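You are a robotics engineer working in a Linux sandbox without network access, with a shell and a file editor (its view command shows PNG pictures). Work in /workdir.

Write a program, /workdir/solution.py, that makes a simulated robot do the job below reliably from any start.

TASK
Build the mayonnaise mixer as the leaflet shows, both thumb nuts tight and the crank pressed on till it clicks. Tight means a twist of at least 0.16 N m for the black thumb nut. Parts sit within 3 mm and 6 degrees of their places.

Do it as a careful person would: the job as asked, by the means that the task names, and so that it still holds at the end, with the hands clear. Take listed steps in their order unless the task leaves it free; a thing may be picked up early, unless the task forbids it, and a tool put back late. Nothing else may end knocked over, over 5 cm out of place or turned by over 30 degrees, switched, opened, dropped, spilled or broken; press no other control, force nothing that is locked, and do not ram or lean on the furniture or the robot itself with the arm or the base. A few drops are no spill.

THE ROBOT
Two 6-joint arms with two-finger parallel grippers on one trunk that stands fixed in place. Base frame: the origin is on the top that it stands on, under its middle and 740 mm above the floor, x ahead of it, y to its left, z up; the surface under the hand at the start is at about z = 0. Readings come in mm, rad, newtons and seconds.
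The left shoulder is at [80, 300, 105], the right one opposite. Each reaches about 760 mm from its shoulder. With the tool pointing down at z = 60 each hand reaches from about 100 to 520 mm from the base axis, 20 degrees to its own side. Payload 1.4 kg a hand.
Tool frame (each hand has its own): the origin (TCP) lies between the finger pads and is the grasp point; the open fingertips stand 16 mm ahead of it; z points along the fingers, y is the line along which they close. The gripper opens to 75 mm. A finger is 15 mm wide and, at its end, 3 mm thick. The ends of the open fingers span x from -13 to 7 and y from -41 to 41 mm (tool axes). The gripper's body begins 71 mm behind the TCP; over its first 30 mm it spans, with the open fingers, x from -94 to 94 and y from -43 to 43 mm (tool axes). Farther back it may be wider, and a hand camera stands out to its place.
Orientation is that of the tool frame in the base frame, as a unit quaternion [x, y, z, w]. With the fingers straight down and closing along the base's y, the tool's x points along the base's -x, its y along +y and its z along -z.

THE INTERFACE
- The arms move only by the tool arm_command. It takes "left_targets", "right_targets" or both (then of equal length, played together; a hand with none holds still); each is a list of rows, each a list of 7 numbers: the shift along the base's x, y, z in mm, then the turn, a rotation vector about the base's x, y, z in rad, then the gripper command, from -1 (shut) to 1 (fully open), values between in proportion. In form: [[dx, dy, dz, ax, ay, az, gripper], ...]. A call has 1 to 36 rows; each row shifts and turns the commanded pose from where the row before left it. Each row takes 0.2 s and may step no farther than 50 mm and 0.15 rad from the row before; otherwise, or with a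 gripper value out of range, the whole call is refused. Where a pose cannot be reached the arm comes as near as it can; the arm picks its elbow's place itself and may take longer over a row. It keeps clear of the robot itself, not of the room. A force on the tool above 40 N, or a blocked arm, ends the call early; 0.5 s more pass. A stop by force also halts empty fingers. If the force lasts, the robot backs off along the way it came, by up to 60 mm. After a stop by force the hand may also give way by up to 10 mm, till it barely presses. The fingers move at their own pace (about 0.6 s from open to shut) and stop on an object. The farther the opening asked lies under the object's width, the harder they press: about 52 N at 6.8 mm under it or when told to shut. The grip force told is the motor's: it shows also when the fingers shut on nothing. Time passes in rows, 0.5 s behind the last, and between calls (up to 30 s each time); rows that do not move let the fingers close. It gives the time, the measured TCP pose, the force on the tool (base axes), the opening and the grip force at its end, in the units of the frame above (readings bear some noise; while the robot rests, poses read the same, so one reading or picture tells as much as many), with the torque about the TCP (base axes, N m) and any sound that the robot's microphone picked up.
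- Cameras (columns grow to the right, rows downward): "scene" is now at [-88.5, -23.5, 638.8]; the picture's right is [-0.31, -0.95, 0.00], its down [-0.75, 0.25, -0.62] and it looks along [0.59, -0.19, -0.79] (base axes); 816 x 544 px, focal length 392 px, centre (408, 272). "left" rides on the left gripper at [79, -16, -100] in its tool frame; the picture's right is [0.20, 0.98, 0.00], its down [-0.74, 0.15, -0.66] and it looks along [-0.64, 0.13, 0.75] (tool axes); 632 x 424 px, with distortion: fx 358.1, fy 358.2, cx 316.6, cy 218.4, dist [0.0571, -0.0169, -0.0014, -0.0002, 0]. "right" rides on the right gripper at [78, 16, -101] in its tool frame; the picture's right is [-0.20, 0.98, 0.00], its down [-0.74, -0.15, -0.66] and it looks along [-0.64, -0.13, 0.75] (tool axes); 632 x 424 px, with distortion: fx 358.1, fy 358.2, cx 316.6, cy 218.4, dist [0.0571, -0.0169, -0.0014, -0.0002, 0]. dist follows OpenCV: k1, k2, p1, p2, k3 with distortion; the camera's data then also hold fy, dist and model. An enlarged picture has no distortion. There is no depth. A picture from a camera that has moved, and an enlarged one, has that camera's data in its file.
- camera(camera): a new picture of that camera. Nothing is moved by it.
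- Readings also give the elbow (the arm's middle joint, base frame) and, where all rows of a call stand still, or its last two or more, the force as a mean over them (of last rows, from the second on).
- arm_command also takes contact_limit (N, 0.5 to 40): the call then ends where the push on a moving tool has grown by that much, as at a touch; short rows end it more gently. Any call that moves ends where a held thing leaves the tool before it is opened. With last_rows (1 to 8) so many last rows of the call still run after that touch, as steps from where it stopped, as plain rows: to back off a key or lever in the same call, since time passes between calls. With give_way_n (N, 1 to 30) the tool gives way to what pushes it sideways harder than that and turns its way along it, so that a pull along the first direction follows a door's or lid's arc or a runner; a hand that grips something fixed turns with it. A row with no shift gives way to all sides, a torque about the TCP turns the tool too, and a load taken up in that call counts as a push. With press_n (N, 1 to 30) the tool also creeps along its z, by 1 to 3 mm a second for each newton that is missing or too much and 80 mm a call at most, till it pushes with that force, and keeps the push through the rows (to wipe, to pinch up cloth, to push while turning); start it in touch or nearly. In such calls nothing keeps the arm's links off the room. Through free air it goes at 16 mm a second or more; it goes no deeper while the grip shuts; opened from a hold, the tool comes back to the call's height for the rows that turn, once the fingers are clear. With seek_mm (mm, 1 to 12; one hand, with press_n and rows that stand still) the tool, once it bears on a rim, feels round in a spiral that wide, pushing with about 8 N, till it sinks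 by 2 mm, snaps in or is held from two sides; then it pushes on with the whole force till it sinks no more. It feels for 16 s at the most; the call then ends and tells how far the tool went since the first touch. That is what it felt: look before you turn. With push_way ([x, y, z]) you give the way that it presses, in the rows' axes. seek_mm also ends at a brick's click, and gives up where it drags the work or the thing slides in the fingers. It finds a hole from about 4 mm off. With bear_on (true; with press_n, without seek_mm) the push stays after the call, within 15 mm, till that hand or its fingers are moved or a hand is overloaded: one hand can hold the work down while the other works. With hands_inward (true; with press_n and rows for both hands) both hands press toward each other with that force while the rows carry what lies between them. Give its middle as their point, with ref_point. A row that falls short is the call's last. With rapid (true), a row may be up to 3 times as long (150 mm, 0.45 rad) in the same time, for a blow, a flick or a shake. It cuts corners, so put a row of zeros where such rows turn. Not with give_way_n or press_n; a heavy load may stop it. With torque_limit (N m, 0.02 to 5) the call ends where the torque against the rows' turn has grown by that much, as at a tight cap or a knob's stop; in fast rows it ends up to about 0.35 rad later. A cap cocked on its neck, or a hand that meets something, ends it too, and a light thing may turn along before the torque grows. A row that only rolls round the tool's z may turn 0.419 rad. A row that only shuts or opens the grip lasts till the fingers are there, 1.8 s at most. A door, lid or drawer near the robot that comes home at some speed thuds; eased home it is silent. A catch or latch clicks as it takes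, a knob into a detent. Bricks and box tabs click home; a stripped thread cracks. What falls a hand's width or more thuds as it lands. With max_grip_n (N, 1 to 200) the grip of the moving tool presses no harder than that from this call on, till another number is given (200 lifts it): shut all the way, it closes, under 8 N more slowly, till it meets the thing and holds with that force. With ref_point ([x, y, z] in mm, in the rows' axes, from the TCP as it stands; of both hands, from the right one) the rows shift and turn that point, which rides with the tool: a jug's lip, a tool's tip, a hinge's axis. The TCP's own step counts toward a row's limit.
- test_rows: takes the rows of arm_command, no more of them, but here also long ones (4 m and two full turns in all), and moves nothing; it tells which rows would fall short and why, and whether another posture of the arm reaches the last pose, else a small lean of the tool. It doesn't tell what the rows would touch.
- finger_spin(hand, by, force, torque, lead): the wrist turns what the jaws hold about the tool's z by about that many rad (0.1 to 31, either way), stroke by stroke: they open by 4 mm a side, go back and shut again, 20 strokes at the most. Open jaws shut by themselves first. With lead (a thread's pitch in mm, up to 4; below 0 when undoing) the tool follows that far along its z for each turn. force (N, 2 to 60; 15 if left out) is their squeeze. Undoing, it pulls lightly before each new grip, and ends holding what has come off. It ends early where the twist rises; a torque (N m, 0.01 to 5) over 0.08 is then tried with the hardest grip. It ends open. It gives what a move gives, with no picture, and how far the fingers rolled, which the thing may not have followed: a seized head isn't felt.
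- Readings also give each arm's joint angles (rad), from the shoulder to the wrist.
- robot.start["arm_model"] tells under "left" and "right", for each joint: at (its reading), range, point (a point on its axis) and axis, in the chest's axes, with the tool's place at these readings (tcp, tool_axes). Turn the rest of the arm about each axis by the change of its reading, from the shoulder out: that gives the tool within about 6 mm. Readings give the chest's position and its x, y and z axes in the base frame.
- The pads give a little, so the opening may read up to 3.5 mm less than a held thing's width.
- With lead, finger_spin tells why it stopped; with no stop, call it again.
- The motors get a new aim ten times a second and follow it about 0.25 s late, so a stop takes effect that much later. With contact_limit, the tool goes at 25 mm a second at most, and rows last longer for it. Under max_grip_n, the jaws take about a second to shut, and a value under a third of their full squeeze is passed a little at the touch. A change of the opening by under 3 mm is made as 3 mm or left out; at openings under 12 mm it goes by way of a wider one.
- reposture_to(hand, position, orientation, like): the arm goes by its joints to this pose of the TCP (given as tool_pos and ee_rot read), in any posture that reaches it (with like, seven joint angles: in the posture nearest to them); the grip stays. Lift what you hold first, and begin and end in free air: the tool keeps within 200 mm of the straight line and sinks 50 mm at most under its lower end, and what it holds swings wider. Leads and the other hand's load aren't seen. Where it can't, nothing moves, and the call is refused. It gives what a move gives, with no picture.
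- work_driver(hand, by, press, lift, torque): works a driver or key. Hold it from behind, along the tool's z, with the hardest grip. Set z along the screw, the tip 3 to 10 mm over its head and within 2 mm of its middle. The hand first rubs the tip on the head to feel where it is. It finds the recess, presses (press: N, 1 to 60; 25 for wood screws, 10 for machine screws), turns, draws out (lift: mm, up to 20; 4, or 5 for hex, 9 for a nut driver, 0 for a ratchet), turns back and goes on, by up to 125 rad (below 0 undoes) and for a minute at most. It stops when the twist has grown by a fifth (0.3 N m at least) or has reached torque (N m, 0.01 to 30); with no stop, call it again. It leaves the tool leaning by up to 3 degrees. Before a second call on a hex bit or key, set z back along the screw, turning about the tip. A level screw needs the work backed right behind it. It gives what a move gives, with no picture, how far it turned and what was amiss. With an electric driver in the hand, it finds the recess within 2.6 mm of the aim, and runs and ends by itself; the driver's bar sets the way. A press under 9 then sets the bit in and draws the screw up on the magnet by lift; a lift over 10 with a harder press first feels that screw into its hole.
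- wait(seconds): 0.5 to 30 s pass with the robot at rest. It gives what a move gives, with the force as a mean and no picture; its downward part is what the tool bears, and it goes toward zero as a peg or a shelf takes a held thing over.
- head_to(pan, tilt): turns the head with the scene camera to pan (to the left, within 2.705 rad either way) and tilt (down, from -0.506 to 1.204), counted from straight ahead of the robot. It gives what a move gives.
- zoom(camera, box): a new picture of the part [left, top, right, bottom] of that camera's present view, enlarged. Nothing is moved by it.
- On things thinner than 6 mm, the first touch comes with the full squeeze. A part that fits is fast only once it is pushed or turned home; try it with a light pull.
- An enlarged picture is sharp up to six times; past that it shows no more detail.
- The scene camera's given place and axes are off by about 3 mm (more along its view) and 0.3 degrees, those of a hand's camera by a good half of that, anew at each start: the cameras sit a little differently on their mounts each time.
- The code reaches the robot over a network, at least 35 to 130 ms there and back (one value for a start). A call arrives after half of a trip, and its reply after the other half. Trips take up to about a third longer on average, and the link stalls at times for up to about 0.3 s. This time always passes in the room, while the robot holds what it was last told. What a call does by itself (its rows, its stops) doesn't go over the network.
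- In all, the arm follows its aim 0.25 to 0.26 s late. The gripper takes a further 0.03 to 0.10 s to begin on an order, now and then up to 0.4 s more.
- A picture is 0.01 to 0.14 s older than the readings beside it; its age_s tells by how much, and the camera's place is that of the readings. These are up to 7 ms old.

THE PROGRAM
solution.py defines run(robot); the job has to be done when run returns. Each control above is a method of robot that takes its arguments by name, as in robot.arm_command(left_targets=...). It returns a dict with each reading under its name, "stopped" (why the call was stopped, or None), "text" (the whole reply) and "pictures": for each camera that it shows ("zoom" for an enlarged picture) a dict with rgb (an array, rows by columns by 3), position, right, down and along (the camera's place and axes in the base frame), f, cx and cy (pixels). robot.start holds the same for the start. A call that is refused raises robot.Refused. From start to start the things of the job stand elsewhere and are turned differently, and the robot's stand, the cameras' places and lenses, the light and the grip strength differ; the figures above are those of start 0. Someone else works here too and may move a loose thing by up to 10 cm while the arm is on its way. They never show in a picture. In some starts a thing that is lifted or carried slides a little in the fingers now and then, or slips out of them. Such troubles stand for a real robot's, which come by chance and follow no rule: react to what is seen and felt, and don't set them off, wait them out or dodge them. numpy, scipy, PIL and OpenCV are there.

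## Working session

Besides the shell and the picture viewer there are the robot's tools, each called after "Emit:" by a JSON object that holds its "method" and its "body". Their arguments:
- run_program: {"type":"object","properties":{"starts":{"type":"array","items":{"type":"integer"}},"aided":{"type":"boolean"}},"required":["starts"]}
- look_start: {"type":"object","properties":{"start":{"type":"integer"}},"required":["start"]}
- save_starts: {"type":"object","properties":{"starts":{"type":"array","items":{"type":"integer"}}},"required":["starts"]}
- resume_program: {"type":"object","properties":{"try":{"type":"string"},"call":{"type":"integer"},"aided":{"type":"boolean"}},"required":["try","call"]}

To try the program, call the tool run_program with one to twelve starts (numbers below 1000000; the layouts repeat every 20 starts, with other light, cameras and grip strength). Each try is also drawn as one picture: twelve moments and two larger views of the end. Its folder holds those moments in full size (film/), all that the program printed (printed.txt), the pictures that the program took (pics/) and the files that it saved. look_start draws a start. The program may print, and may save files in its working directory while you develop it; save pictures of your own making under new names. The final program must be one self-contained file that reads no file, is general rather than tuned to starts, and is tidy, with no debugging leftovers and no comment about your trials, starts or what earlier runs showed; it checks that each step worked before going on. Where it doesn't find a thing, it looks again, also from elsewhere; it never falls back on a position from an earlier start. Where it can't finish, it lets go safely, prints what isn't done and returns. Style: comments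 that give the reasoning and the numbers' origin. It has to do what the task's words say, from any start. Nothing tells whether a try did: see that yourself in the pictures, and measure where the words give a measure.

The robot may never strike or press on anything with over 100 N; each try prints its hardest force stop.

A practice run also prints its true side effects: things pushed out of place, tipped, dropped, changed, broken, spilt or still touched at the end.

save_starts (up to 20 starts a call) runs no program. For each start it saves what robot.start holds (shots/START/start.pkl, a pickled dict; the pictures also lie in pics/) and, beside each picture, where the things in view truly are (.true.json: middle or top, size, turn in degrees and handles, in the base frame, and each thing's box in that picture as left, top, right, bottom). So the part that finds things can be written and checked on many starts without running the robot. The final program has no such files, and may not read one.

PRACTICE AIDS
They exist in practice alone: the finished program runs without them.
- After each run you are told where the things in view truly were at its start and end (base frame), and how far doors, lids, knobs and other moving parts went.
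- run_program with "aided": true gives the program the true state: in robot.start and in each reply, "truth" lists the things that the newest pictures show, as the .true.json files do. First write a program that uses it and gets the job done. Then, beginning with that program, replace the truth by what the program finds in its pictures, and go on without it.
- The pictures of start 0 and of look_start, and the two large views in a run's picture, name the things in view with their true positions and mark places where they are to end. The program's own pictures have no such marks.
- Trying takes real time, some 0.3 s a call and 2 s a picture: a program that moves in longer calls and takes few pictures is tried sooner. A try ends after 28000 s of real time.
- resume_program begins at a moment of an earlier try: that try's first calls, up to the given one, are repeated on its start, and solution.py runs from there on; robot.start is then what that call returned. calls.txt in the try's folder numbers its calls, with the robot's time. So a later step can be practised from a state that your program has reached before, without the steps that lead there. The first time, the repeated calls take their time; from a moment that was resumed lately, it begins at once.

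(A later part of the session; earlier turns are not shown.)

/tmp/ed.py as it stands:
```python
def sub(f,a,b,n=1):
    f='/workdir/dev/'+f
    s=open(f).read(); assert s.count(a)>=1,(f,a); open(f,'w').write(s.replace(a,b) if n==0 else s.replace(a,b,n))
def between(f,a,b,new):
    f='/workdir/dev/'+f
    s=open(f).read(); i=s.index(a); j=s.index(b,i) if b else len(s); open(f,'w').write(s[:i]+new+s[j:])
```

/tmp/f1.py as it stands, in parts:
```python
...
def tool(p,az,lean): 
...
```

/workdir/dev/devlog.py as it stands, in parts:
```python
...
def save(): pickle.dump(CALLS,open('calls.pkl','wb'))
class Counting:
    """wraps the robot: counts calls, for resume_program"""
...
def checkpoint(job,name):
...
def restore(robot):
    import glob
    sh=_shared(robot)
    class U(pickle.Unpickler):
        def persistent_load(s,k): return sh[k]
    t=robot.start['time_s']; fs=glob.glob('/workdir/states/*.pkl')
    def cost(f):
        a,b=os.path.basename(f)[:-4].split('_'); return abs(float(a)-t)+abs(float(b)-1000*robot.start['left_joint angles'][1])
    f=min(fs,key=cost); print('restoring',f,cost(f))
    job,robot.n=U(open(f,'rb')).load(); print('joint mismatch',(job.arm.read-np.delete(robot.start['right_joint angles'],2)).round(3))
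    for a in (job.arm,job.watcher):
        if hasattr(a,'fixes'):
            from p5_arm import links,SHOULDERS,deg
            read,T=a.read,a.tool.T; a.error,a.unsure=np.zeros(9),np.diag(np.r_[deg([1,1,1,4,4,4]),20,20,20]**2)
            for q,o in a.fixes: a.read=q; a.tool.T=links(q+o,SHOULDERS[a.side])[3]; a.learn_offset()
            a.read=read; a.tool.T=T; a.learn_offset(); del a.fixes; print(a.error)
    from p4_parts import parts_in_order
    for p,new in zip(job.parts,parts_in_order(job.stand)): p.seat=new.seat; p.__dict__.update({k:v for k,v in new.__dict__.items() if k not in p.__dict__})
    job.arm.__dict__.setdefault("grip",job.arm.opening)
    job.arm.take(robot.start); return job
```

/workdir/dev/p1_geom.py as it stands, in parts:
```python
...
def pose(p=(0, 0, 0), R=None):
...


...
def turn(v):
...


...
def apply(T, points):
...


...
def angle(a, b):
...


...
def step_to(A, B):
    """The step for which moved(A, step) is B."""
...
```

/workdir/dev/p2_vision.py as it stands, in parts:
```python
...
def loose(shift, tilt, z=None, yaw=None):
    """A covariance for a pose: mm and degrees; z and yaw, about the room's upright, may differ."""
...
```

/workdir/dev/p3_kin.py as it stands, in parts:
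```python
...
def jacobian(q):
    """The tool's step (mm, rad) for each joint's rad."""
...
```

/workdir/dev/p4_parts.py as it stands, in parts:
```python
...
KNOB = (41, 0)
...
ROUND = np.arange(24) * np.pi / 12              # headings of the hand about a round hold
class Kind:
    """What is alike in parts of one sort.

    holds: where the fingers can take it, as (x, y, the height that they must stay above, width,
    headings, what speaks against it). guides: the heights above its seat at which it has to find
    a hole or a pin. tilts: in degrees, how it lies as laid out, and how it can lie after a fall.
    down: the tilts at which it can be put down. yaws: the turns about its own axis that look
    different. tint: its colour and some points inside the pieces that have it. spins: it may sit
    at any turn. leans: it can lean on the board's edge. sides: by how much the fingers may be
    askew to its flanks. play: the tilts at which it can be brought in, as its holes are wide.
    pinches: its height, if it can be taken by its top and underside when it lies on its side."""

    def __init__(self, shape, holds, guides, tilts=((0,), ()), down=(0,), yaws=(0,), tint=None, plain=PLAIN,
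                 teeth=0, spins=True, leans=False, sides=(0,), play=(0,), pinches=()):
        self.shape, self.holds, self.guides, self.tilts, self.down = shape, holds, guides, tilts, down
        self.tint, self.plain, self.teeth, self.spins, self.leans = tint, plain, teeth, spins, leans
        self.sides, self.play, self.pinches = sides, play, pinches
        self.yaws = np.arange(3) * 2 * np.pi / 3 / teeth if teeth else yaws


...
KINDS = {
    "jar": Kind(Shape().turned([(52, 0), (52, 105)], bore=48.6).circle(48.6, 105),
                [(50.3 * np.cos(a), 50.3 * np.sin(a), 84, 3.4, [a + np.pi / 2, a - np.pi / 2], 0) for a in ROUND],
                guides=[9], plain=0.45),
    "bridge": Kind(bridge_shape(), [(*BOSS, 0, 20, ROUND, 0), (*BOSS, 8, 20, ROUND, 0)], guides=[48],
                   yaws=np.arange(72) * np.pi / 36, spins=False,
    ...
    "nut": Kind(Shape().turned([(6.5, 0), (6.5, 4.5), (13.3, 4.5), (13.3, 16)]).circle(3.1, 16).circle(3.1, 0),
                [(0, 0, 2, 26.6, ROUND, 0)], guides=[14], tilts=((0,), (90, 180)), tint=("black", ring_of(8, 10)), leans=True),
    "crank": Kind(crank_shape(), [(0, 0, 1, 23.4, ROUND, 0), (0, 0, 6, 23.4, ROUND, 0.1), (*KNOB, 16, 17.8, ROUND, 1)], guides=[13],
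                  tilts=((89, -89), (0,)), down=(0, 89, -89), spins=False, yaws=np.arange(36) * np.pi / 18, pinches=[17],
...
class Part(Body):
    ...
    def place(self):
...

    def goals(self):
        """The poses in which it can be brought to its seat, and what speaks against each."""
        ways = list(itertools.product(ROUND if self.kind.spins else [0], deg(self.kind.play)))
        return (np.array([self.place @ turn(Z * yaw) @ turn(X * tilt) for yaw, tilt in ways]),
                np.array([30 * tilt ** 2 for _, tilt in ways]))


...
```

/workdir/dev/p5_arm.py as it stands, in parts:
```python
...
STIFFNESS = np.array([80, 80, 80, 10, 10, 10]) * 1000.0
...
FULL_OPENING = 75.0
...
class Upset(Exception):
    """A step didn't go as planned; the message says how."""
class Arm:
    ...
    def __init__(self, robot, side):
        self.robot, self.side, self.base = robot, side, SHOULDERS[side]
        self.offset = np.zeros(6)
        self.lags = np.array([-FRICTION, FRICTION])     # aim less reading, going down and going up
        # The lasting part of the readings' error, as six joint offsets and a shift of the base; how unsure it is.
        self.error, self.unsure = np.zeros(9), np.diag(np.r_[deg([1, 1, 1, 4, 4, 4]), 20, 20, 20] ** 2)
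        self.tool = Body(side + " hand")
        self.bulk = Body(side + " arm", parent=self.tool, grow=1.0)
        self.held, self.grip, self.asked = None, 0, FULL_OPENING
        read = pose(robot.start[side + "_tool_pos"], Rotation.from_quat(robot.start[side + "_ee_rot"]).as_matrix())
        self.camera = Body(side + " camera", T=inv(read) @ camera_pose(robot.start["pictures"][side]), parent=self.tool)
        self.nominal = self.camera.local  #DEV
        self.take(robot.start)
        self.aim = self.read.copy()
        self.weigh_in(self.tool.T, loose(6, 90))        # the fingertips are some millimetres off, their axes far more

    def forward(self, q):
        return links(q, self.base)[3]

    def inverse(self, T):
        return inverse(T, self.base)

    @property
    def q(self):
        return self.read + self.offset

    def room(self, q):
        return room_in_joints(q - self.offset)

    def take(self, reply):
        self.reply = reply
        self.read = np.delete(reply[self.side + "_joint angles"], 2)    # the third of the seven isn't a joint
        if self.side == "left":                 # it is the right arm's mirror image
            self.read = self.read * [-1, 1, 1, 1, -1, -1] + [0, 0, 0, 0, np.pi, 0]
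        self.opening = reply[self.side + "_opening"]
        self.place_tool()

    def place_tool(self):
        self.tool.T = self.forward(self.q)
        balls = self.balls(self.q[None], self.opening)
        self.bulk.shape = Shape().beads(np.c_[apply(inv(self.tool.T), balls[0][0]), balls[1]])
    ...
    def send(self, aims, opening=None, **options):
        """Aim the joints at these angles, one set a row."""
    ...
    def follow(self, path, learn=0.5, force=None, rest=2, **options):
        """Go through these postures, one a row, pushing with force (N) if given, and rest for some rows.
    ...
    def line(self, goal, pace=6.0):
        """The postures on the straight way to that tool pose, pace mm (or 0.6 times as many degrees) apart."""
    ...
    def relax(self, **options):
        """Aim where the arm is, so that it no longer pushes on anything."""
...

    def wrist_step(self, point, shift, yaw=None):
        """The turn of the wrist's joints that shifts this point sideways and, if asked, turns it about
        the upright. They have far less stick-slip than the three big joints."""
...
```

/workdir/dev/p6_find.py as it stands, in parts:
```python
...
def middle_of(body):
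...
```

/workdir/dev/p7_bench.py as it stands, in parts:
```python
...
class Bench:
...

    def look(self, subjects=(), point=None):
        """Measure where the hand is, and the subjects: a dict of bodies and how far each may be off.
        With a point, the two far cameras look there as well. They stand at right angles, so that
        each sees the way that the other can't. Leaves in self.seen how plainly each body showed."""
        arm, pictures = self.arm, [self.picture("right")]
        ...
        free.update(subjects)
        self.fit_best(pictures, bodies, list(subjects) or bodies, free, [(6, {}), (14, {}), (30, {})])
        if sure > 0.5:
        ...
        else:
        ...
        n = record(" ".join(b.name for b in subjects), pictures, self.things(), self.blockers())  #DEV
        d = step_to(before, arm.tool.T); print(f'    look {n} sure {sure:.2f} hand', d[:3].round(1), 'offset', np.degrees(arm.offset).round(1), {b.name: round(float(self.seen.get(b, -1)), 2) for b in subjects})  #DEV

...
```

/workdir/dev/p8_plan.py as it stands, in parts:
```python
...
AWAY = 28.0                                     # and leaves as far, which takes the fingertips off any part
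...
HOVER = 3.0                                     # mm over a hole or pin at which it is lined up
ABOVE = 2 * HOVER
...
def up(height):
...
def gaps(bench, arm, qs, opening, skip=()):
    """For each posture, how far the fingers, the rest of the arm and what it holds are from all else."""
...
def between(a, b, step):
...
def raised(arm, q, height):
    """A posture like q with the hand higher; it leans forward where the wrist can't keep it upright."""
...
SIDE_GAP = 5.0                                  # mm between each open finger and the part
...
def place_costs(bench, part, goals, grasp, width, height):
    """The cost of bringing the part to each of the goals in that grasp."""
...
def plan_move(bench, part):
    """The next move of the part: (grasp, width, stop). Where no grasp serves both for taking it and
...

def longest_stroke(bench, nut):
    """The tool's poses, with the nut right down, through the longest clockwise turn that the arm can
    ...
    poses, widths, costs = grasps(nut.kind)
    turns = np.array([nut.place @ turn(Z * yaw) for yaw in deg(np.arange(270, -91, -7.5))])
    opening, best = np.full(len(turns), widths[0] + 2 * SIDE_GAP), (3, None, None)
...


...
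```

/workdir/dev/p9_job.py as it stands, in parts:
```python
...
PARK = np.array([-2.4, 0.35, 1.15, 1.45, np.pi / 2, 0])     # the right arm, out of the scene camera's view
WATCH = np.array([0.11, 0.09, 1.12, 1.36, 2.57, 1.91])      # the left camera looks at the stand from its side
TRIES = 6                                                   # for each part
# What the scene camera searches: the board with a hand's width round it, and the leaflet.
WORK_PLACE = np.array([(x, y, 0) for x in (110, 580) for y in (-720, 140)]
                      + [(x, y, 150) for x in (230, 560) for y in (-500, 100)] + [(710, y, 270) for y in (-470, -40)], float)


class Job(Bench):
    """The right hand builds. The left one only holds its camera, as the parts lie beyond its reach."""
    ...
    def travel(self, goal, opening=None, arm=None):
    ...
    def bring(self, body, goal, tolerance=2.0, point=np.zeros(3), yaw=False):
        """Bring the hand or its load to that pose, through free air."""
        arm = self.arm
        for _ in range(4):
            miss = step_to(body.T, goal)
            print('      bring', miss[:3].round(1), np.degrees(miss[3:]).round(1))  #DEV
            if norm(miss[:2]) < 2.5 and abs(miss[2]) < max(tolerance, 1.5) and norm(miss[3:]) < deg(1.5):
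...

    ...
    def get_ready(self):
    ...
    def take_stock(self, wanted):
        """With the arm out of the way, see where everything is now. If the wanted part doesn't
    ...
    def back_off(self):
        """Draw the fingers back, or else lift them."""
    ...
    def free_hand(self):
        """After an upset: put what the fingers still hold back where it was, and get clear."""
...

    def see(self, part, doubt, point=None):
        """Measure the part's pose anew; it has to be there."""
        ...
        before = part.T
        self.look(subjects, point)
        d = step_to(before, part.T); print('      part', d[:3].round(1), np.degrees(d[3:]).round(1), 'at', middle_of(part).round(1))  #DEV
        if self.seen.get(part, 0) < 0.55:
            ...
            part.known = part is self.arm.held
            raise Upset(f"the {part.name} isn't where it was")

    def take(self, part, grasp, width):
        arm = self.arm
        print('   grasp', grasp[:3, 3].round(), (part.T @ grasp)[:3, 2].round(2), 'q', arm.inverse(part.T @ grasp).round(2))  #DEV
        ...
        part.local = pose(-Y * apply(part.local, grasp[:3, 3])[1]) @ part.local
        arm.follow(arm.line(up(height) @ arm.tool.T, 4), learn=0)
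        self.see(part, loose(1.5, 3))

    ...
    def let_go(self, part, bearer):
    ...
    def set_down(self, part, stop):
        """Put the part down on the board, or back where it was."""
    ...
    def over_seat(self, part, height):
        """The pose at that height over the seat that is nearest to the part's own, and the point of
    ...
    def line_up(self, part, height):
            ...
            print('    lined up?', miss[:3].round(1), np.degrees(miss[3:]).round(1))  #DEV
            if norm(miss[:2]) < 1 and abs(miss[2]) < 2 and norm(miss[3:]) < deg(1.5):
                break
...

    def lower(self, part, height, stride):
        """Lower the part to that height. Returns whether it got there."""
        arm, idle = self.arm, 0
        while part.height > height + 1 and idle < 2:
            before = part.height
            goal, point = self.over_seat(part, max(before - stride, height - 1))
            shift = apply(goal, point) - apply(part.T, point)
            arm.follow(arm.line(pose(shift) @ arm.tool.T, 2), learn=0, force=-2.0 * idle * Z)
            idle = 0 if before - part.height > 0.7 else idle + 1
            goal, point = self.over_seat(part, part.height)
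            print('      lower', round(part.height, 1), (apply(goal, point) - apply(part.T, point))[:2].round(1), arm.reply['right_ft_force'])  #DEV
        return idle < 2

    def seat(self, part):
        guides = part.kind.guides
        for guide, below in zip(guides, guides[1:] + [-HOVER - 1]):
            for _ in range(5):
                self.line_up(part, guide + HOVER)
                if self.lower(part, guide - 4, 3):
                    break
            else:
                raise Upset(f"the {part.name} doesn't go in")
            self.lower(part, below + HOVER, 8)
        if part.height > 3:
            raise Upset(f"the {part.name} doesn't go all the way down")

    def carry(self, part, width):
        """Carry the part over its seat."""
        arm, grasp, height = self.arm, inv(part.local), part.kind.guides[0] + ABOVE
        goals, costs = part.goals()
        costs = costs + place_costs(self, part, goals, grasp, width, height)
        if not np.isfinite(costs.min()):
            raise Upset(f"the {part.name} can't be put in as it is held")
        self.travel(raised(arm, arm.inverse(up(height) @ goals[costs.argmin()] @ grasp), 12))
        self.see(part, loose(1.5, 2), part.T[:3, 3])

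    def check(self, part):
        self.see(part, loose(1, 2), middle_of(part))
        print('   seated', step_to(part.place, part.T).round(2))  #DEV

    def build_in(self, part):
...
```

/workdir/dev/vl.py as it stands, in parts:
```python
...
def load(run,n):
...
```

```bash
cd /workdir/dev; cp p9_job.py /tmp/p9_old.py; python - <<'E'
import sys; sys.path.insert(0,'/tmp')
from ed import *
# ---- arm
sub('p5_arm.py','''    def wrist_step(self''','''    def push(self, force):
        """Bear down with that force (N). Each joint is aimed past its place by just what it has to bear,
        so that the hand doesn't tilt, as it would if only its aim were lowered."""
        aim = self.read + self.lags.mean(0) - force * jacobian(self.q)[2] / STIFFNESS
        self.send([*np.linspace(self.aim, aim, 5)[1:], aim, aim])

    def seek(self):
        """Feel round for the hole under the load, and sink into it. It ends aiming where it is."""
        still = [0, 0, 0, 0, 0, 0, 2 * self.asked / FULL_OPENING - 1]
        self.take(self.robot.arm_command(**{self.side + "_targets": [still] * 2}, press_n=8, seek_mm=4, push_way=[0, 0, -1]))
        print('      seek', self.reply["stopped"], [l for l in self.reply['text'].splitlines() if 'went since' in l or 'sound' in l])  #DEV
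        self.aim = self.read.copy()
        self.check_load()

    def check_load(self):
        if self.held and self.opening < max(self.grip - 4, 1.5):
            raise Upset(f"the {self.held.name} has left the fingers")

    def wrist_step(self''')
sub('p5_arm.py','''        self.opening = reply[self.side + "_opening"]
''','''        self.opening, self.twist = reply[self.side + "_opening"], reply[self.side + "_torque"][2]
        self.clicked |= "click" in reply["text"]
''')
sub('p5_arm.py','''self.held, self.grip, self.asked = None, 0, FULL_OPENING''','''self.held, self.grip, self.asked, self.clicked = None, 0, FULL_OPENING, False''')
sub('devlog.py','''job.arm.__dict__.setdefault("grip",job.arm.opening)''','''job.arm.__dict__.setdefault("grip",job.arm.opening); job.arm.__dict__.setdefault("clicked",False)''')
# ---- kinds
sub('p4_parts.py','''    pinches: its height, if it can be taken by its top and underside when it lies on its side."""''','''    pinches: its height, if it can be taken by its top and underside when it lies on its side.
    catch: the height at which a thread or a snap stops it from sinking any farther by itself."""''')
sub('p4_parts.py','play=(0,), pinches=()):','play=(0,), pinches=(), catch=0):')
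sub('p4_parts.py','self.sides, self.play, self.pinches = sides, play, pinches','self.sides, self.play, self.pinches, self.catch = sides, play, pinches, catch')
sub('p4_parts.py','''guides=[14], tilts=((0,), (90, 180)),''','''guides=[14], catch=6, tilts=((0,), (90, 180)),''')
sub('p4_parts.py','''(*KNOB, 16, 17.8, ROUND, 1)], guides=[13],''','''(*KNOB, 16, 17.8, ROUND, 1)], guides=[13], catch=8,''')
sub('p4_parts.py','''    def goals(self):''','''    @property
    def caught(self):
        """Has it got as far as its thread or snap?"""
        return self.threaded and self.kind.catch > 0 and self.height < self.kind.catch + 2.5

    def miss(self):
        """How far it is off its place: mm and rad."""
        step = step_to(self.place, self.T)
        return norm(step[:3]), angle(self.T[:3, 2], self.place[:3, 2]) if self.kind.spins else norm(step[3:])

    def goals(self):''')
# ---- look
sub('p7_bench.py','''    def look(self, subjects=(), point=None):''','''    def look(self, subjects=(), point=None, guess=None):''')
sub('p7_bench.py','''        each sees the way that the other can't. Leaves in self.seen how plainly each body showed."""''','''        each sees the way that the other can't. guess: where else the subjects may well be.
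        Leaves in self.seen how plainly each body showed."""''')
sub('p7_bench.py','''free, [(6, {}), (14, {}), (30, {})])''','''free, [(6, {}), *[(8, guess)] * bool(guess), (14, {}), (30, {})])''')
sub('p7_bench.py','''{b.name: round(float(self.seen.get(b, -1)), 2) for b in subjects})''','''{b.name: round(float(self.seen.get(b, -1)), 2) for b in [*subjects, self.stand]})''')
sub('p8_plan.py','''def longest_stroke(bench, nut):''','''def longest_stroke(bench, nut):''')
between('p9_job.py','''    def lower(self, part, height, stride):''',None,'''    def lower(self, part, height, stride):
        """Lower the part lightly to that height, or till something bears it."""
        arm, idle = self.arm, 0
        while part.height > height + 1 and idle < 2:
            before = part.height
            goal, point = self.over_seat(part, max(before - stride, height - 1))
            shift = apply(goal, point) - apply(part.T, point)
            arm.follow(arm.line(pose(shift) @ arm.tool.T, 2), learn=0, force=-2.0 * idle * Z)
            idle = 0 if before - part.height > 0.7 else idle + 1
            goal, point = self.over_seat(part, part.height)
            print('      lower', round(part.height, 1), (apply(goal, point) - apply(part.T, point))[:2].round(1), arm.reply['right_ft_force'])  #DEV

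    def wriggle(self, part):
        """Turn the part to and fro under a light push: that frees a tight bore, and lets teeth mesh."""
        arm = self.arm
        path = arm.inverse(np.array([part.T @ turn(Z * yaw) @ inv(part.local) for yaw in deg([-5, -10, -15, -10, -5, 0, 5, 10, 15, 10, 5, 0])]))
        path = path[(arm.room(path) > 0) & (np.min(gaps(self, arm, path, arm.opening, [part])[:2], 0) > 0)]
        if len(path):
            arm.follow(path, learn=0, force=-3 * Z)
            arm.relax()
        print('      wriggle', len(path), round(part.height, 1))  #DEV

    def seat(self, part):
        """Thread the part over each of its guides in turn: by eye, and where it sticks, by feel."""
        guides = part.kind.guides
        for guide, goal in zip(guides, [guide + HOVER for guide in guides[1:]] + [part.kind.catch]):
            for attempt in range(4):
                if part.height > guide - 2:
                    self.line_up(part, guide + HOVER)
                    self.lower(part, max(guide - 4, goal), 3)
                if part.height < guide - 2:
                    self.lower(part, goal or -1, 8)
                    if part.height > goal + 1.5 and part.kind.spins:
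                        self.wriggle(part)
                        self.lower(part, goal or -1, 8)
                if part.height > goal + 1.5:
                    self.arm.seek()
                    self.see(part, loose(1.5, 2), middle_of(part))
                    print('      height', round(part.height, 1))  #DEV
                if part.height < goal + 2.5:
                    break
                if attempt:
                    self.bring(part, self.over_seat(part, guide + HOVER)[0], 3)
            else:
                raise Upset(f"the {part.name} doesn't go in")

    def carry(self, part, width):
        """Carry the part over its seat."""
        arm, grasp, height = self.arm, inv(part.local), part.kind.guides[0] + ABOVE
        goals, costs = part.goals()
        costs = costs + place_costs(self, part, goals, grasp, width, height)
        if not np.isfinite(costs.min()):
            raise Upset(f"the {part.name} can't be put in as it is held")
        self.travel(raised(arm, arm.inverse(up(height) @ goals[costs.argmin()] @ grasp), 12))
        self.see(part, loose(1.5, 2), part.T[:3, 3])

    def see_let_go(self, part):
        """Measure a part that was let go; it may have dropped the last bit by itself."""
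        self.see(part, loose(3, 3), middle_of(part), {part: self.over_seat(part, part.kind.catch)[0]})
        print('   seated', step_to(part.place, part.T).round(2), np.round(part.miss(), 2))  #DEV

    # ---- making it fast

    def press_home(self, crank):
        """Press the crank on, harder each time, till it clicks. Push fits take 30 N at most."""
        arm = self.arm
        for force in (10, 16, 22, 28, 33):
            if arm.clicked:
                break
            arm.push(force)
            print('      push', force, round(crank.height, 1), arm.reply['right_ft_force'], arm.reply['text'].splitlines()[-1][:80], [k for k in arm.reply if 'ound' in k])  #DEV
        if not arm.clicked:
            raise Upset("the crank hasn't clicked")

    def screw_down(self, nut):
        """Turn the nut, stroke by stroke, till it is tight."""
        arm = self.arm
        tools, door = longest_stroke(self, nut)
        sinks = PITCH * deg(7.5) * (len(tools) - 1) / (2 * np.pi)          # in each stroke
        print('   stroke', len(tools), door)  #DEV

        def postures():
            return arm.inverse(up(max(nut.height - sinks, 0)) @ tools)

        self.travel(arm.inverse(up(nut.height) @ tools[door] @ up(-AWAY)), NUT_OPENING)
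        self.see(nut, loose(1, 1))
        for back in (AWAY, 0):
            self.bring(arm.tool, up(nut.height) @ tools[door] @ up(-back))
        # A stroke with open fingers tells how much of the torque that is read is the joints' own friction.
        arm.follow(postures()[door::-1], learn=0.3)
        arm.follow(postures()[1:], learn=0.3)
        idle, twists, began = arm.twist, [], nut.height
        while sum(twist > TIGHT for twist in twists) < 2:
            if len(twists) * sinks > began + 3:
                raise Upset(f"the {nut.name} doesn't get tight")
            arm.follow(postures()[-3::-1], learn=0.3)
            arm.send([arm.aim], opening=0, max_grip_n=NUT_GRIP)
            if abs(arm.opening - NUT_OPENING + 2 * SIDE_GAP) > 3.5:
                raise Upset(f"the fingers didn't close on the {nut.name} as they should")
            # At first a light push helps the thread to take.
            arm.follow(postures()[1:], learn=0, force=-2.0 * (len(twists) < 3) * Z)
            twists.append(arm.twist - idle)
            print('      stroke', len(twists), round(nut.height, 1), 'twist', round(twists[-1], 2), round(idle, 2), arm.reply['right_ft_force'], arm.reply['time_s'])  #DEV
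            arm.relax(opening=NUT_OPENING)
            nut.T = up(-min(sinks, max(nut.height, 0))) @ nut.T
            if len(twists) % 5 == 0:
                self.see(nut, loose(1, 1))
        arm.follow(postures()[door:][::-1], learn=0.3)
        self.back_off()
        print(f"The {nut.name} took a twist of {max(twists):.2f} N m.")

    # ---- all steps

    def put_in(self, part):
        for _ in range(4):
            grasp, width, stop = plan_move(self, part)
            self.take(part, grasp, width)
            if stop is None:
                break
            self.set_down(part, stop)
            part.failed.pop()
            checkpoint(self, part.name + ' again')  #DEV
        else:
            raise Upset(f"the {part.name} can't be brought to lie as it should")
        self.arm.clicked = False
        if not part.caught:
            self.carry(part, width)
            checkpoint(self, part.name + ' carried')  #DEV
            self.seat(part)
        if part.kind is KINDS["crank"]:
            self.press_home(part)
        self.let_go(part, part.bearer)
        self.see_let_go(part)

    def build_in(self, part):
        is_nut = part.kind is KINDS["nut"]
        if not part.known:
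            raise Upset(f"the {part.name} isn't to be found")
        if not (is_nut and part.caught):
            self.put_in(part)
        if is_nut and part.caught:
            self.screw_down(part)
            self.see(part, loose(1.5, 1), middle_of(part))
        off, askew = part.miss()
        if off > 3 or askew > deg(5):
            raise Upset(f"the {part.name} is {off:.1f} mm and {np.degrees(askew):.0f} degrees off its place")

    def build(self):
        for part in self.parts:
            for attempt in range(0 if part.done else TRIES):
                checkpoint(self, part.name)  #DEV
                try:
                    if attempt:
                        self.free_hand()
                    if attempt or not part.known:
                        self.take_stock(part)
                    self.build_in(part)
                    part.done = True
                    break
                except Upset as upset:
                    print(f"{part.name}: {upset}")
            if not part.done:
                return

    def withdraw(self):
        """Leave with empty hands, clear of the work."""
        for step in (self.free_hand, self.free_hand, lambda: self.travel(PARK)):
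            try:
                if self.fixtures and (self.arm.held or step != self.free_hand or not self.parts[-1].done):
                    step()
            except Upset as upset:
                print(f"On leaving: {upset}")


def run(robot):
    job = Job(robot)
    try:
        job.get_ready()
        job.build()
    except (Upset, robot.Refused) as upset:
        print(f"Stopping: {upset}")
    job.withdraw()
    left = [part.name for part in job.parts if not part.done]
    print(f"Not built in: {', '.join(left)}." if left else "The mixer is built.")
''')
sub('p9_job.py','''TRIES = 6                                                   # for each part
''','''TRIES = 6                                                   # for each part
PITCH = 1.0                                                 # mm that a nut sinks in a turn
NUT_OPENING = KINDS["nut"].holds[0][3] + 2 * SIDE_GAP
# The pads slip on a nut's ribs at 0.02 N m for each N of grip, which caps the twist at about 0.5 N m.
NUT_GRIP = 25
TIGHT = 0.24                                                # N m: the 0.16 asked for, and half again for the reading's error
''')
sub('p9_job.py','''    def see(self, part, doubt, point=None):''','''    def see(self, part, doubt, point=None, guess=None):''')
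sub('p9_job.py','''        self.look(subjects, point)
''','''        self.look(subjects, point, guess)
''')
sub('p9_job.py','''            raise Upset(f"the {part.name} isn't where it was")
''','''            raise Upset(f"the {part.name} isn't where it was")
        if point is not None and self.seen.get(self.stand, 1) < 0.45:
            raise Upset("the stand isn't where it was")
''')
sub('p9_job.py','''        arm.follow(arm.line(up(height) @ arm.tool.T, 4), learn=0)
        self.see(part, loose(1.5, 3))''','''        if not part.caught:
            arm.follow(arm.line(up(height) @ arm.tool.T, 4), learn=0)
        self.see(part, loose(1.5, 3))''')
sub('p9_job.py','''        for _ in range(4):
            goal, point = self.over_seat(part, height)
            self.bring(''','''        for _ in range(3):
            goal, point = self.over_seat(part, height)
            self.bring(''')
sub('p9_job.py','''if norm(miss[:2]) < 1 and abs(miss[2]) < 2 and norm(miss[3:]) < deg(1.5):''','''if norm(miss[:2]) < 1.5 and abs(miss[2]) < 2.5 and norm(miss[3:]) < deg(1.5):''')
E
cat > ex2.py <<'E'
from p9_job import *
def go(job):
    arm=job.arm; nut=[p for p in job.parts if p.name=='left thumb nut'][0]
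    if abs(job.robot.start['time_s']-953.2)<1:
        st,door=longest_stroke(job,nut)
        arm.follow(arm.inverse(up(0)@st[:door+1])); job.back_off()
E
cat > run_dev.py <<'E'
import sys; sys.path.insert(0,'/workdir/dev')
from p9_job import *
import devlog, pickle, traceback
np.set_printoptions(linewidth=200,suppress=True,precision=3)
def run(robot):
    robot=devlog.Counting(robot)
    try:
        if robot.start['time_s']>0: job=devlog.restore(robot); import ex2; ex2.go(job)
        else: job=Job(robot); job.get_ready()
        job.build()
        checkpoint(job,'end')
        job.withdraw()
        print('LEFT',[p.name for p in job.parts if not p.done])
    except Exception: traceback.print_exc(file=sys.stdout)
    devlog.save(); pickle.dump(robot.truth,open('truth.pkl','wb'))
E
cp run_dev.py ../solution.py; python -c "import p9_job"; python - <<'E'
import pickle
s=pickle.load(open('/workdir/shots/3/start.pkl','rb')); print('click' in s['text'])
E
```

```text
False
```

Emit:
{"method": "resume_program", "body": {"try": "021_start3", "call": 649, "aided": true}}

```text
start 3: the program ran to its end; ended at 1333 s after 181 calls; force stops 0; side effects: none; picture: runs/023_start3/film.png
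truly, at the start (base frame, mm): mixer jar middle [424.0, 21.0, 65.0], turned -70.0 degrees; mixer bridge middle [499.0, -245.0, 26.0], turned -90.0 degrees; wire beater middle [290.0, 40.0, 76.0], turned -90.0 degrees; small gear middle [193.0, -406.0, 7.0], turned -84.0 degrees; wire beater middle [485.0, -96.0, 76.0], turned 31.0 degrees; small gear middle [271.0, -445.0, 19.0], turned 40.0 degrees; large gear middle [497.0, -410.0, 41.0], turned 131.0 degrees; gear strap middle [425.0, -245.0, 23.0], turned -90.0 degrees; oil funnel middle [435.0, -518.0, 49.0], turned 32.0 degrees; drip pin middle [500.0, -480.0, 50.0], turned -90.0 degrees; black thumb nut middle [207.0, -458.0, 8.0], turned -129.0 degrees; black thumb nut middle [410.0, -451.0, 20.0], turned 111.0 degrees; mixer crank middle [339.0, -489.0, 23.0], turned -76.0 degrees; red napkin middle [481.0, 226.0, 18.0], its own corners [[499.0, 219.0, 8.0], [533.0, 145.0, 10.0], [459.0, 111.0, 1.0], [379.0, 328.0, 1.0]], 33% lying open; blue peg tin middle [270.0, 290.0, 15.0], turned -90.0 degrees; clothes peg middle [260.0, 195.0, 6.0], turned -90.0 degrees
truly, at the end (base frame, mm): mixer jar middle [306.0, -234.0, 79.0], turned -110.0 degrees; mixer bridge middle [294.0, -255.0, 154.0], turned -90.0 degrees; wire beater middle [306.0, -255.0, 104.0], turned -135.0 degrees; small gear middle [306.0, -217.0, 159.0], turned 15.0 degrees; wire beater middle [306.0, -217.0, 104.0], turned 47.0 degrees; small gear middle [305.0, -255.0, 159.0], turned 99.0 degrees; large gear middle [305.0, -303.0, 180.0], turned 154.0 degrees; gear strap middle [304.0, -254.0, 171.0], turned -90.0 degrees; oil funnel middle [435.0, -518.0, 49.0], turned 32.0 degrees; drip pin middle [500.0, -480.0, 50.0], turned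 -90.0 degrees; black thumb nut middle [207.0, -458.0, 8.0], turned -129.0 degrees; black thumb nut middle [305.0, -160.0, 182.0], turned -84.0 degrees; mixer crank middle [339.0, -489.0, 23.0], turned -76.0 degrees; red napkin middle [481.0, 226.0, 18.0], its own corners [[499.0, 219.0, 8.0], [533.0, 145.0, 10.0], [459.0, 111.0, 1.0], [379.0, 328.0, 1.0]], 33% lying open; blue peg tin middle [270.0, 290.0, 15.0], turned -90.0 degrees; clothes peg middle [260.0, 195.0, 6.0], turned -90.0 degrees
1]
      stroke 1 0.3 twist 0.24 0.03 [-1.8, -1.7, 0.7] 1159.7
      stroke 2 0.0 twist 0.23 0.03 [-1.9, -2.5, -0.2] 1172.1
   SHORT [ 0.013  0.029 -0.022  0.063 -0.077  0.072] ["right joints allow a turn about the tool's z of: [0.698, -3.491]", 'stopped in row 20 (right hand): the held thing left the tool; the commanded pose is now the measured one']
left thumb nut: the right arm was stopped: stopped in row 20 (right hand): the held thing left the tool; the commanded pose is now the measured one
== left thumb nut  call 759  t 1186  real 233
   stroke 20 10
    look 9 sure 0.97 hand [ 0.1 -0.2  0.2] offset [ 0.1 -0.4  0.9  3.9  0.1 -3.2] {'left thumb nut': 1.04, 'stand': -1.0}
      part [-0.2 -0.3  0.3] [ 0.1  0.  -0. ] at [ 301.9 -155.1  181.9]
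      bring [-0.4 -1.8  0.9] [-0.1 -0.1  0.6]
      trim [-0.4 -1.8  0.9] [-0.1 -0.1  0.6]
      bring [  6.1   1.7 -26.1] [-0.1 -0.1  0.6]
      bring [-0.9 -0.3  1.1] [ 0.2 -0.2  0.4]
      trim [-0.9 -0.3  1.1] [ 0.2 -0.2  0.4]
      stroke 1 0.3 twist 0.2 0.02 [-0.9, -2.6, 0.1] 1237.4
   SHORT [ 0.007  0.063 -0.071  0.26   0.166  0.93 ] ["right joints allow a turn about the tool's z of: [1.745, -2.618]", 'stopped in row 14 (right hand): the held thing left the tool; the commanded pose is now the measured one']
left thumb nut: the right arm was stopped: stopped in row 14 (right hand): the held thing left the tool; the commanded pose is now the measured one
== left thumb nut  call 790  t 1249  real 296
   stroke 20 10
    look 11 sure 0.97 hand [-0.2 -0.2 -0.1] offset [ 0.1 -0.4  0.9  4.   0.2 -3.1] {'left thumb nut': 1.09, 'stand': -1.0}
      part [-0.3 -0.1  0.2] [-0.   0.2 -0. ] at [ 302.  -154.9  181.8]
      bring [ 0.4  2.6 -0.4] [-0.5  0.8  1.6]
      bring [0.9 0.9 1.7] [-0.5  0.1  0.1]
      trim [0.9 0.9 1.7] [-0.5  0.1  0.1]
      bring [  7.4   4.3 -25.3] [-0.5  0.1  0.1]
      bring [-0.9  0.9 -0.1] [ 0.1  0.  -0. ]
      trim [-0.9  0.9 -0.1] [ 0.1  0.  -0. ]
      stroke 1 0.3 twist 0.25 0.03 [-1.0, -2.9, -0.1] 1301.2
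   SHORT [ 0.02   0.058 -0.052  0.214  0.064  0.691] ["right joints allow a turn about the tool's z of: [1.396, -2.793]", 'stopped in row 15 (right hand): the held thing left the tool; the commanded pose is now the measured one']
left thumb nut: the right arm was stopped: stopped in row 15 (right hand): the held thing left the tool; the commanded pose is now the measured one
== end  call 822  t 1314  real 368
LEFT ['left thumb nut', 'right thumb nut', 'crank', 'funnel', 'drip pin']
```

```bash
cd /workdir; grep -v "bring\|trim" runs/023_start3/printed.txt | cut -c1-220 | head -30
```

```text
restoring /workdir/states/953.2_75.pkl 0.0
joint mismatch [0. 0. 0. 0. 0. 0.]
== left thumb nut  call 652  t 960  real 4
   stroke 20 10
    look 1 sure 0.96 hand [-0.8 -0.4 -0.9] offset [ 0.2 -0.3  0.8  4.   0.3 -3.2] {'left thumb nut': 1.03, 'stand': -1.0}
      part [-0.3 -0.2  0.6] [ 0.1 -0.5 -0. ] at [ 302.3 -155.1  181.6]
   SHORT [ 0.009  0.04  -0.024  0.079 -0.068  0.199] ["right joints allow a turn about the tool's z of: [0.873, -3.316]", 'stopped in row 20 (right hand): the held thing left the tool; the commanded pose is now the measu
left thumb nut: the right arm was stopped: stopped in row 20 (right hand): the held thing left the tool; the commanded pose is now the measured one
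== left thumb nut  call 661  t 984  real 27
   stroke 20 10
    look 3 sure 0.99 hand [ 0.6  0.  -0.2] offset [ 0.  -0.3  0.9  3.9  0.  -3.3] {'left thumb nut': 1.07, 'stand': -1.0}
      part [-0.2 -0.5  0.4] [ 0.2 -0.1 -0. ] at [ 302.  -155.3  181.9]
   SHORT [ 0.015  0.036 -0.033  0.102 -0.047  0.186] ["right joints allow a turn about the tool's z of: [0.873, -3.316]", 'stopped in row 20 (right hand): the held thing left the tool; the commanded pose is now the measu
left thumb nut: the right arm was stopped: stopped in row 20 (right hand): the held thing left the tool; the commanded pose is now the measured one
== left thumb nut  call 690  t 1040  real 84
   stroke 20 10
    look 5 sure 0.98 hand [-0.8  0.3  0. ] offset [ 0.2 -0.4  0.9  4.   0.1 -3.1] {'left thumb nut': 1.09, 'stand': -1.0}
      part [-0.2 -0.3  0.2] [ 0.  -0.1 -0. ] at [ 301.8 -155.1  182. ]
      stroke 1 0.4 twist 0.15 0.04 [-2.3, -3.3, 0.5] 1093.8
   SHORT [ 0.013  0.024 -0.018  0.067 -0.066  0.105] ["right joints allow a turn about the tool's z of: [0.873, -3.491]", 'stopped in row 20 (right hand): the held thing left the tool; the commanded pose is now the measu
left thumb nut: the right arm was stopped: stopped in row 20 (right hand): the held thing left the tool; the commanded pose is now the measured one
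== left thumb nut  call 723  t 1107  real 146
   stroke 20 10
    look 7 sure 0.96 hand [ 0.6 -0.4 -0.3] offset [ 0.1 -0.3  0.9  3.9  0.2 -3.2] {'left thumb nut': 1.04, 'stand': -1.0}
      part [-0.3 -0.3  0.3] [ 0.   0.1 -0. ] at [ 301.9 -155.1  181.9]
      stroke 1 0.3 twist 0.24 0.03 [-1.8, -1.7, 0.7] 1159.7
      stroke 2 0.0 twist 0.23 0.03 [-1.9, -2.5, -0.2] 1172.1
   SHORT [ 0.013  0.029 -0.022  0.063 -0.077  0.072] ["right joints allow a turn about the tool's z of: [0.698, -3.491]", 'stopped in row 20 (right hand): the held thing left the tool; the commanded pose is now the measu
left thumb nut: the right arm was stopped: stopped in row 20 (right hand): the held thing left the tool; the commanded pose is now the measured one
== left thumb nut  call 759  t 1186  real 233
```

```bash
cd /workdir/dev; python - <<'E'
import sys; sys.path.insert(0,'/tmp')
from ed import *
sub('p5_arm.py','''                self.aim = self.read.copy()
                raise Upset(f"the {self.side} arm was stopped: {self.reply['stopped']}")
        self.aim = aims[-1]''','''                self.aim = self.read.copy()
                if "torque_limit" in options:   # such a stop is asked for
                    return
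                raise Upset(f"the {self.side} arm was stopped: {self.reply['stopped']}")
        self.aim = aims[-1]''')
between('p9_job.py','''    def screw_down(self, nut):''','''    # ---- all steps''','''    def circle_to(self, postures, end, **options):
        """Go along the stroke from wherever on it the hand is."""
        start = norm(postures - self.arm.q, axis=1).argmin()
        self.arm.follow(postures[np.linspace(start, end, abs(end - start) + 1).round().astype(int)][start != end:], **options)

    def grip_nut(self):
        self.arm.send([self.arm.aim], opening=0, max_grip_n=NUT_GRIP)
        if abs(self.arm.opening + 2 * SIDE_GAP - NUT_OPENING) > 3.5:
            raise Upset("the fingers didn't close on the nut as they should")

    def tighten(self, postures):
        """Turn the nut on in short steps till it is tight, and return the twist that it took. The same
        steps with open fingers first tell how much of the torque that is read is the joints' friction."""
        arm, friction = self.arm, {}
        first = max(len(postures) // 2 - 4, 0)
        self.circle_to(postures, first, learn=0.3)
        for step in range(first + 2, min(first + 7, len(postures))):
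            self.circle_to(postures, step, learn=0)
            friction[step] = arm.twist
        self.circle_to(postures, first, learn=0.3)
        self.grip_nut()
        for step in friction:
            self.circle_to(postures, step, learn=0)
            twist = arm.twist - friction[step]
            print('      twist', step, round(twist, 2), friction[step], arm.reply['right_ft_force'])  #DEV
            if twist > TIGHT:
                break
        arm.relax(opening=NUT_OPENING)
        return twist

    def screw_down(self, nut):
        """Turn the nut, stroke by stroke, till it is tight."""
        arm = self.arm
        tools, door = longest_stroke(self, nut)
        sinks = PITCH * STROKE_STEP * (len(tools) - 1) / (2 * np.pi)       # in each stroke
        print('   stroke', len(tools), door)  #DEV
        self.travel(arm.inverse(up(nut.height) @ tools[door] @ up(-AWAY)), NUT_OPENING)
        self.see(nut, loose(1, 1))
        for back in (AWAY, 0):
            self.bring(arm.tool, up(nut.height) @ tools[door] @ up(-back))
        twist = 0
        for stroke in range(int((nut.height + 4) / sinks)):
            postures = arm.inverse(up(max(nut.height - sinks, 0)) @ tools)
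            self.circle_to(postures, 0, learn=0.3)
            self.grip_nut()
            # At first a light push helps the thread to take.
            self.circle_to(postures, len(tools) - 1, learn=0, force=-2.0 * (stroke < 3) * Z, torque_limit=0.2)
            resists = arm.reply["stopped"]
            print('      stroke', stroke, round(nut.height, 1), arm.twist, arm.reply['right_ft_force'], arm.reply['time_s'], resists)  #DEV
            arm.relax(opening=NUT_OPENING)
            nut.T = up(-np.clip(nut.height, 0, sinks)) @ nut.T
            if resists:
                twist = self.tighten(postures)
            if twist > TIGHT:
                break
            if resists or stroke % 5 == 4:
                self.see(nut, loose(1, 1))
        self.circle_to(postures, door, learn=0.3)
        self.back_off()
        if twist <= TIGHT:
            raise Upset(f"the {nut.name} doesn't get tight")
        print(f"The {nut.name} took a twist of {twist:.2f} N m.")

''')
sub('p9_job.py','''# The pads slip on a nut's ribs at 0.02 N m for each N of grip, which caps the twist at about 0.5 N m.
NUT_GRIP = 25
TIGHT = 0.24                                                # N m: the 0.16 asked for, and half again for the reading's error''','''# The pads slip on a nut's ribs at 0.02 N m for each N of grip, which caps the twist at about 0.6 N m.
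NUT_GRIP = 30
TIGHT = 0.28                                                # N m: the 0.16 asked for, and 0.12 for the reading's error''')
sub('p8_plan.py','''for yaw in deg(np.arange(270, -91, -7.5))])''','''for yaw in deg(270) - STROKE_STEP * np.arange(49)])''')
sub('p8_plan.py','''def longest_stroke(''','''STROKE_STEP = deg(7.5)


def longest_stroke(''')
E
python -c "import p9_job"
```

```text
(no output)
```

Emit:
{"method": "resume_program", "body": {"try": "021_start3", "call": 649, "aided": true}}

```text
start 3: the program ran to its end; ended at 964 s after 6 calls; force stops 0; side effects: none; picture: runs/024_start3/film.png
truly, at the start (base frame, mm): mixer jar middle [424.0, 21.0, 65.0], turned -70.0 degrees; mixer bridge middle [499.0, -245.0, 26.0], turned -90.0 degrees; wire beater middle [290.0, 40.0, 76.0], turned -90.0 degrees; small gear middle [193.0, -406.0, 7.0], turned -84.0 degrees; wire beater middle [485.0, -96.0, 76.0], turned 31.0 degrees; small gear middle [271.0, -445.0, 19.0], turned 40.0 degrees; large gear middle [497.0, -410.0, 41.0], turned 131.0 degrees; gear strap middle [425.0, -245.0, 23.0], turned -90.0 degrees; oil funnel middle [435.0, -518.0, 49.0], turned 32.0 degrees; drip pin middle [500.0, -480.0, 50.0], turned -90.0 degrees; black thumb nut middle [207.0, -458.0, 8.0], turned -129.0 degrees; black thumb nut middle [410.0, -451.0, 20.0], turned 111.0 degrees; mixer crank middle [339.0, -489.0, 23.0], turned -76.0 degrees; red napkin middle [481.0, 226.0, 18.0], its own corners [[499.0, 219.0, 8.0], [533.0, 145.0, 10.0], [459.0, 111.0, 1.0], [379.0, 328.0, 1.0]], 33% lying open; blue peg tin middle [270.0, 290.0, 15.0], turned -90.0 degrees; clothes peg middle [260.0, 195.0, 6.0], turned -90.0 degrees
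truly, at the end (base frame, mm): mixer jar middle [306.0, -234.0, 79.0], turned -110.0 degrees; mixer bridge middle [295.0, -255.0, 154.0], turned -90.0 degrees; wire beater middle [306.0, -255.0, 104.0], turned -134.0 degrees; small gear middle [306.0, -217.0, 159.0], turned 15.0 degrees; wire beater middle [306.0, -217.0, 104.0], turned 47.0 degrees; small gear middle [306.0, -255.0, 159.0], turned 99.0 degrees; large gear middle [305.0, -303.0, 180.0], turned 154.0 degrees; gear strap middle [305.0, -254.0, 171.0], turned -90.0 degrees; oil funnel middle [435.0, -518.0, 49.0], turned 32.0 degrees; drip pin middle [500.0, -480.0, 50.0], turned -90.0 degrees; black thumb nut middle [207.0, -458.0, 8.0], turned -129.0 degrees; black thumb nut middle [305.0, -160.0, 182.0], turned -58.0 degrees; mixer crank middle [339.0, -489.0, 23.0], turned -76.0 degrees; mixer stand middle [305.0, -255.0, 100.0], turned -90.0 degrees; grey drying board middle [385.0, -255.0, 24.0], turned -90.0 degrees; red napkin middle [481.0, 226.0, 18.0], its own corners [[499.0, 219.0, 8.0], [533.0, 145.0, 10.0], [459.0, 111.0, 1.0], [379.0, 328.0, 1.0]], 33% lying open
restoring /workdir/states/953.2_75.pkl 0.0
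joint mismatch [0. 0. 0. 0. 0. 0.]
== left thumb nut  call 652  t 960  real 5
   stroke 20 10
    look 1 sure 0.96 hand [-1.1 -0.2 -1.1] offset [ 0.3 -0.3  0.8  4.1  0.3 -3.2] {'left thumb nut': 1.03, 'stand': -1.0}
      part [-0.4 -0.2  0.6] [ 0.2 -0.5 -0. ] at [ 302.2 -155.   181.6]
      bring [ 0.7 -0.1 -1.4] [ 0.3 -0.1  0.1]
      trim [ 0.7 -0.1 -1.4] [ 0.3 -0.1  0.1]
      bring [  7.    3.6 -28.5] [ 0.3 -0.1  0.1]
      bring [1.  0.1 0.5] [ 0.4 -0.1 -0.1]
      trim [1.  0.1 0.5] [ 0.4 -0.1 -0.1]
Traceback (most recent call last):
  File "solution.py", line 10, in run
    job.build()
    ~~~~~~~~~^^
  File "/workdir/dev/p9_job.py", line 410, in build
    self.build_in(part)
    ~~~~~~~~~~~~~^^^^^^
  File "/workdir/dev/p9_job.py", line 395, in build_in
    self.screw_down(part)
    ~~~~~~~~~~~~~~~^^^^^^
  File "/workdir/dev/p9_job.py", line 345, in screw_down
    self.circle_to(postures, 0, learn=0.3)
    ~~~~~~~~~~~~~~^^^^^^^^^^^^^^^^^^^^^^^^
  File "/workdir/dev/p9_job.py", line 305, in circle_to
    self.arm.follow(postures[np.linspace(start, end, abs(end - start) + 1).round().astype(int)][start != end:], **options)
                    ~~~~~~~~~~~~~~~~~~~~~~~~~~~~~~~~~~~~~~~~~~~~~~~~~~~~~~~~~~~~~~~~~~~~~~~~~~~^^^^^^^^^^^^^^^
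TypeError: slice indices must be integers or None or have an __index__ method
```

```bash
cd /workdir/dev; python - <<'E'
import sys; sys.path.insert(0,'/tmp')
from ed import *
sub('p9_job.py','''        self.arm.follow(postures[np.linspace(start, end, abs(end - start) + 1).round().astype(int)][start != end:], **options)''',
'''        self.arm.follow(postures[start + 1:end + 1] if end > start else postures[end:max(start, end + 1)][::-1], **options)''')
E
python -c "import p9_job"; cat /tmp/tplan2.py
```

```text
import sys; sys.path.insert(0,'/tmp')
from tplan import *
if __name__=='__main__':
  d4=float(sys.argv[2]); v=len(sys.argv)>3
  for s in eval(sys.argv[1]):
    b=world(s); out=[]; t0=time.time(); b.arm.offset=deg(np.array([0,0,0,d4,0,0.]))
    for p in b.parts:
        t=time.time(); n=0
        try:
          while p.known:
            g,w,stop=plan_move(b,p); n+=1
            if v and (stop is not None or n>1): print('   ',p.name,w,'part',desc(g),'pick',desc(p.T@g),None if stop is None else (desc(stop@g),stop[:3,3].round(),stop[:3,2].round(1)),round(time.time()-t,1))
            if stop is None or n>4: break
            p.T=stop
          if n>1: out.append(f'{p.name} x{n}')
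        except Upset as e: out.append('--'+p.name)
        p.T=p.place; p.known=True
        if 'nut' in p.name:
            for h in (14,0):
                p.T=p.place@up(h)
                try: st=longest_stroke(b,p); out.append(f'{7.5*(len(st)-1):.0f}/{np.degrees(angle(st[0][:3,2],-Z)):.0f}')
                except Upset: out.append('--stroke')
    print(s,', '.join(out),round(time.time()-t0),flush=True)
```

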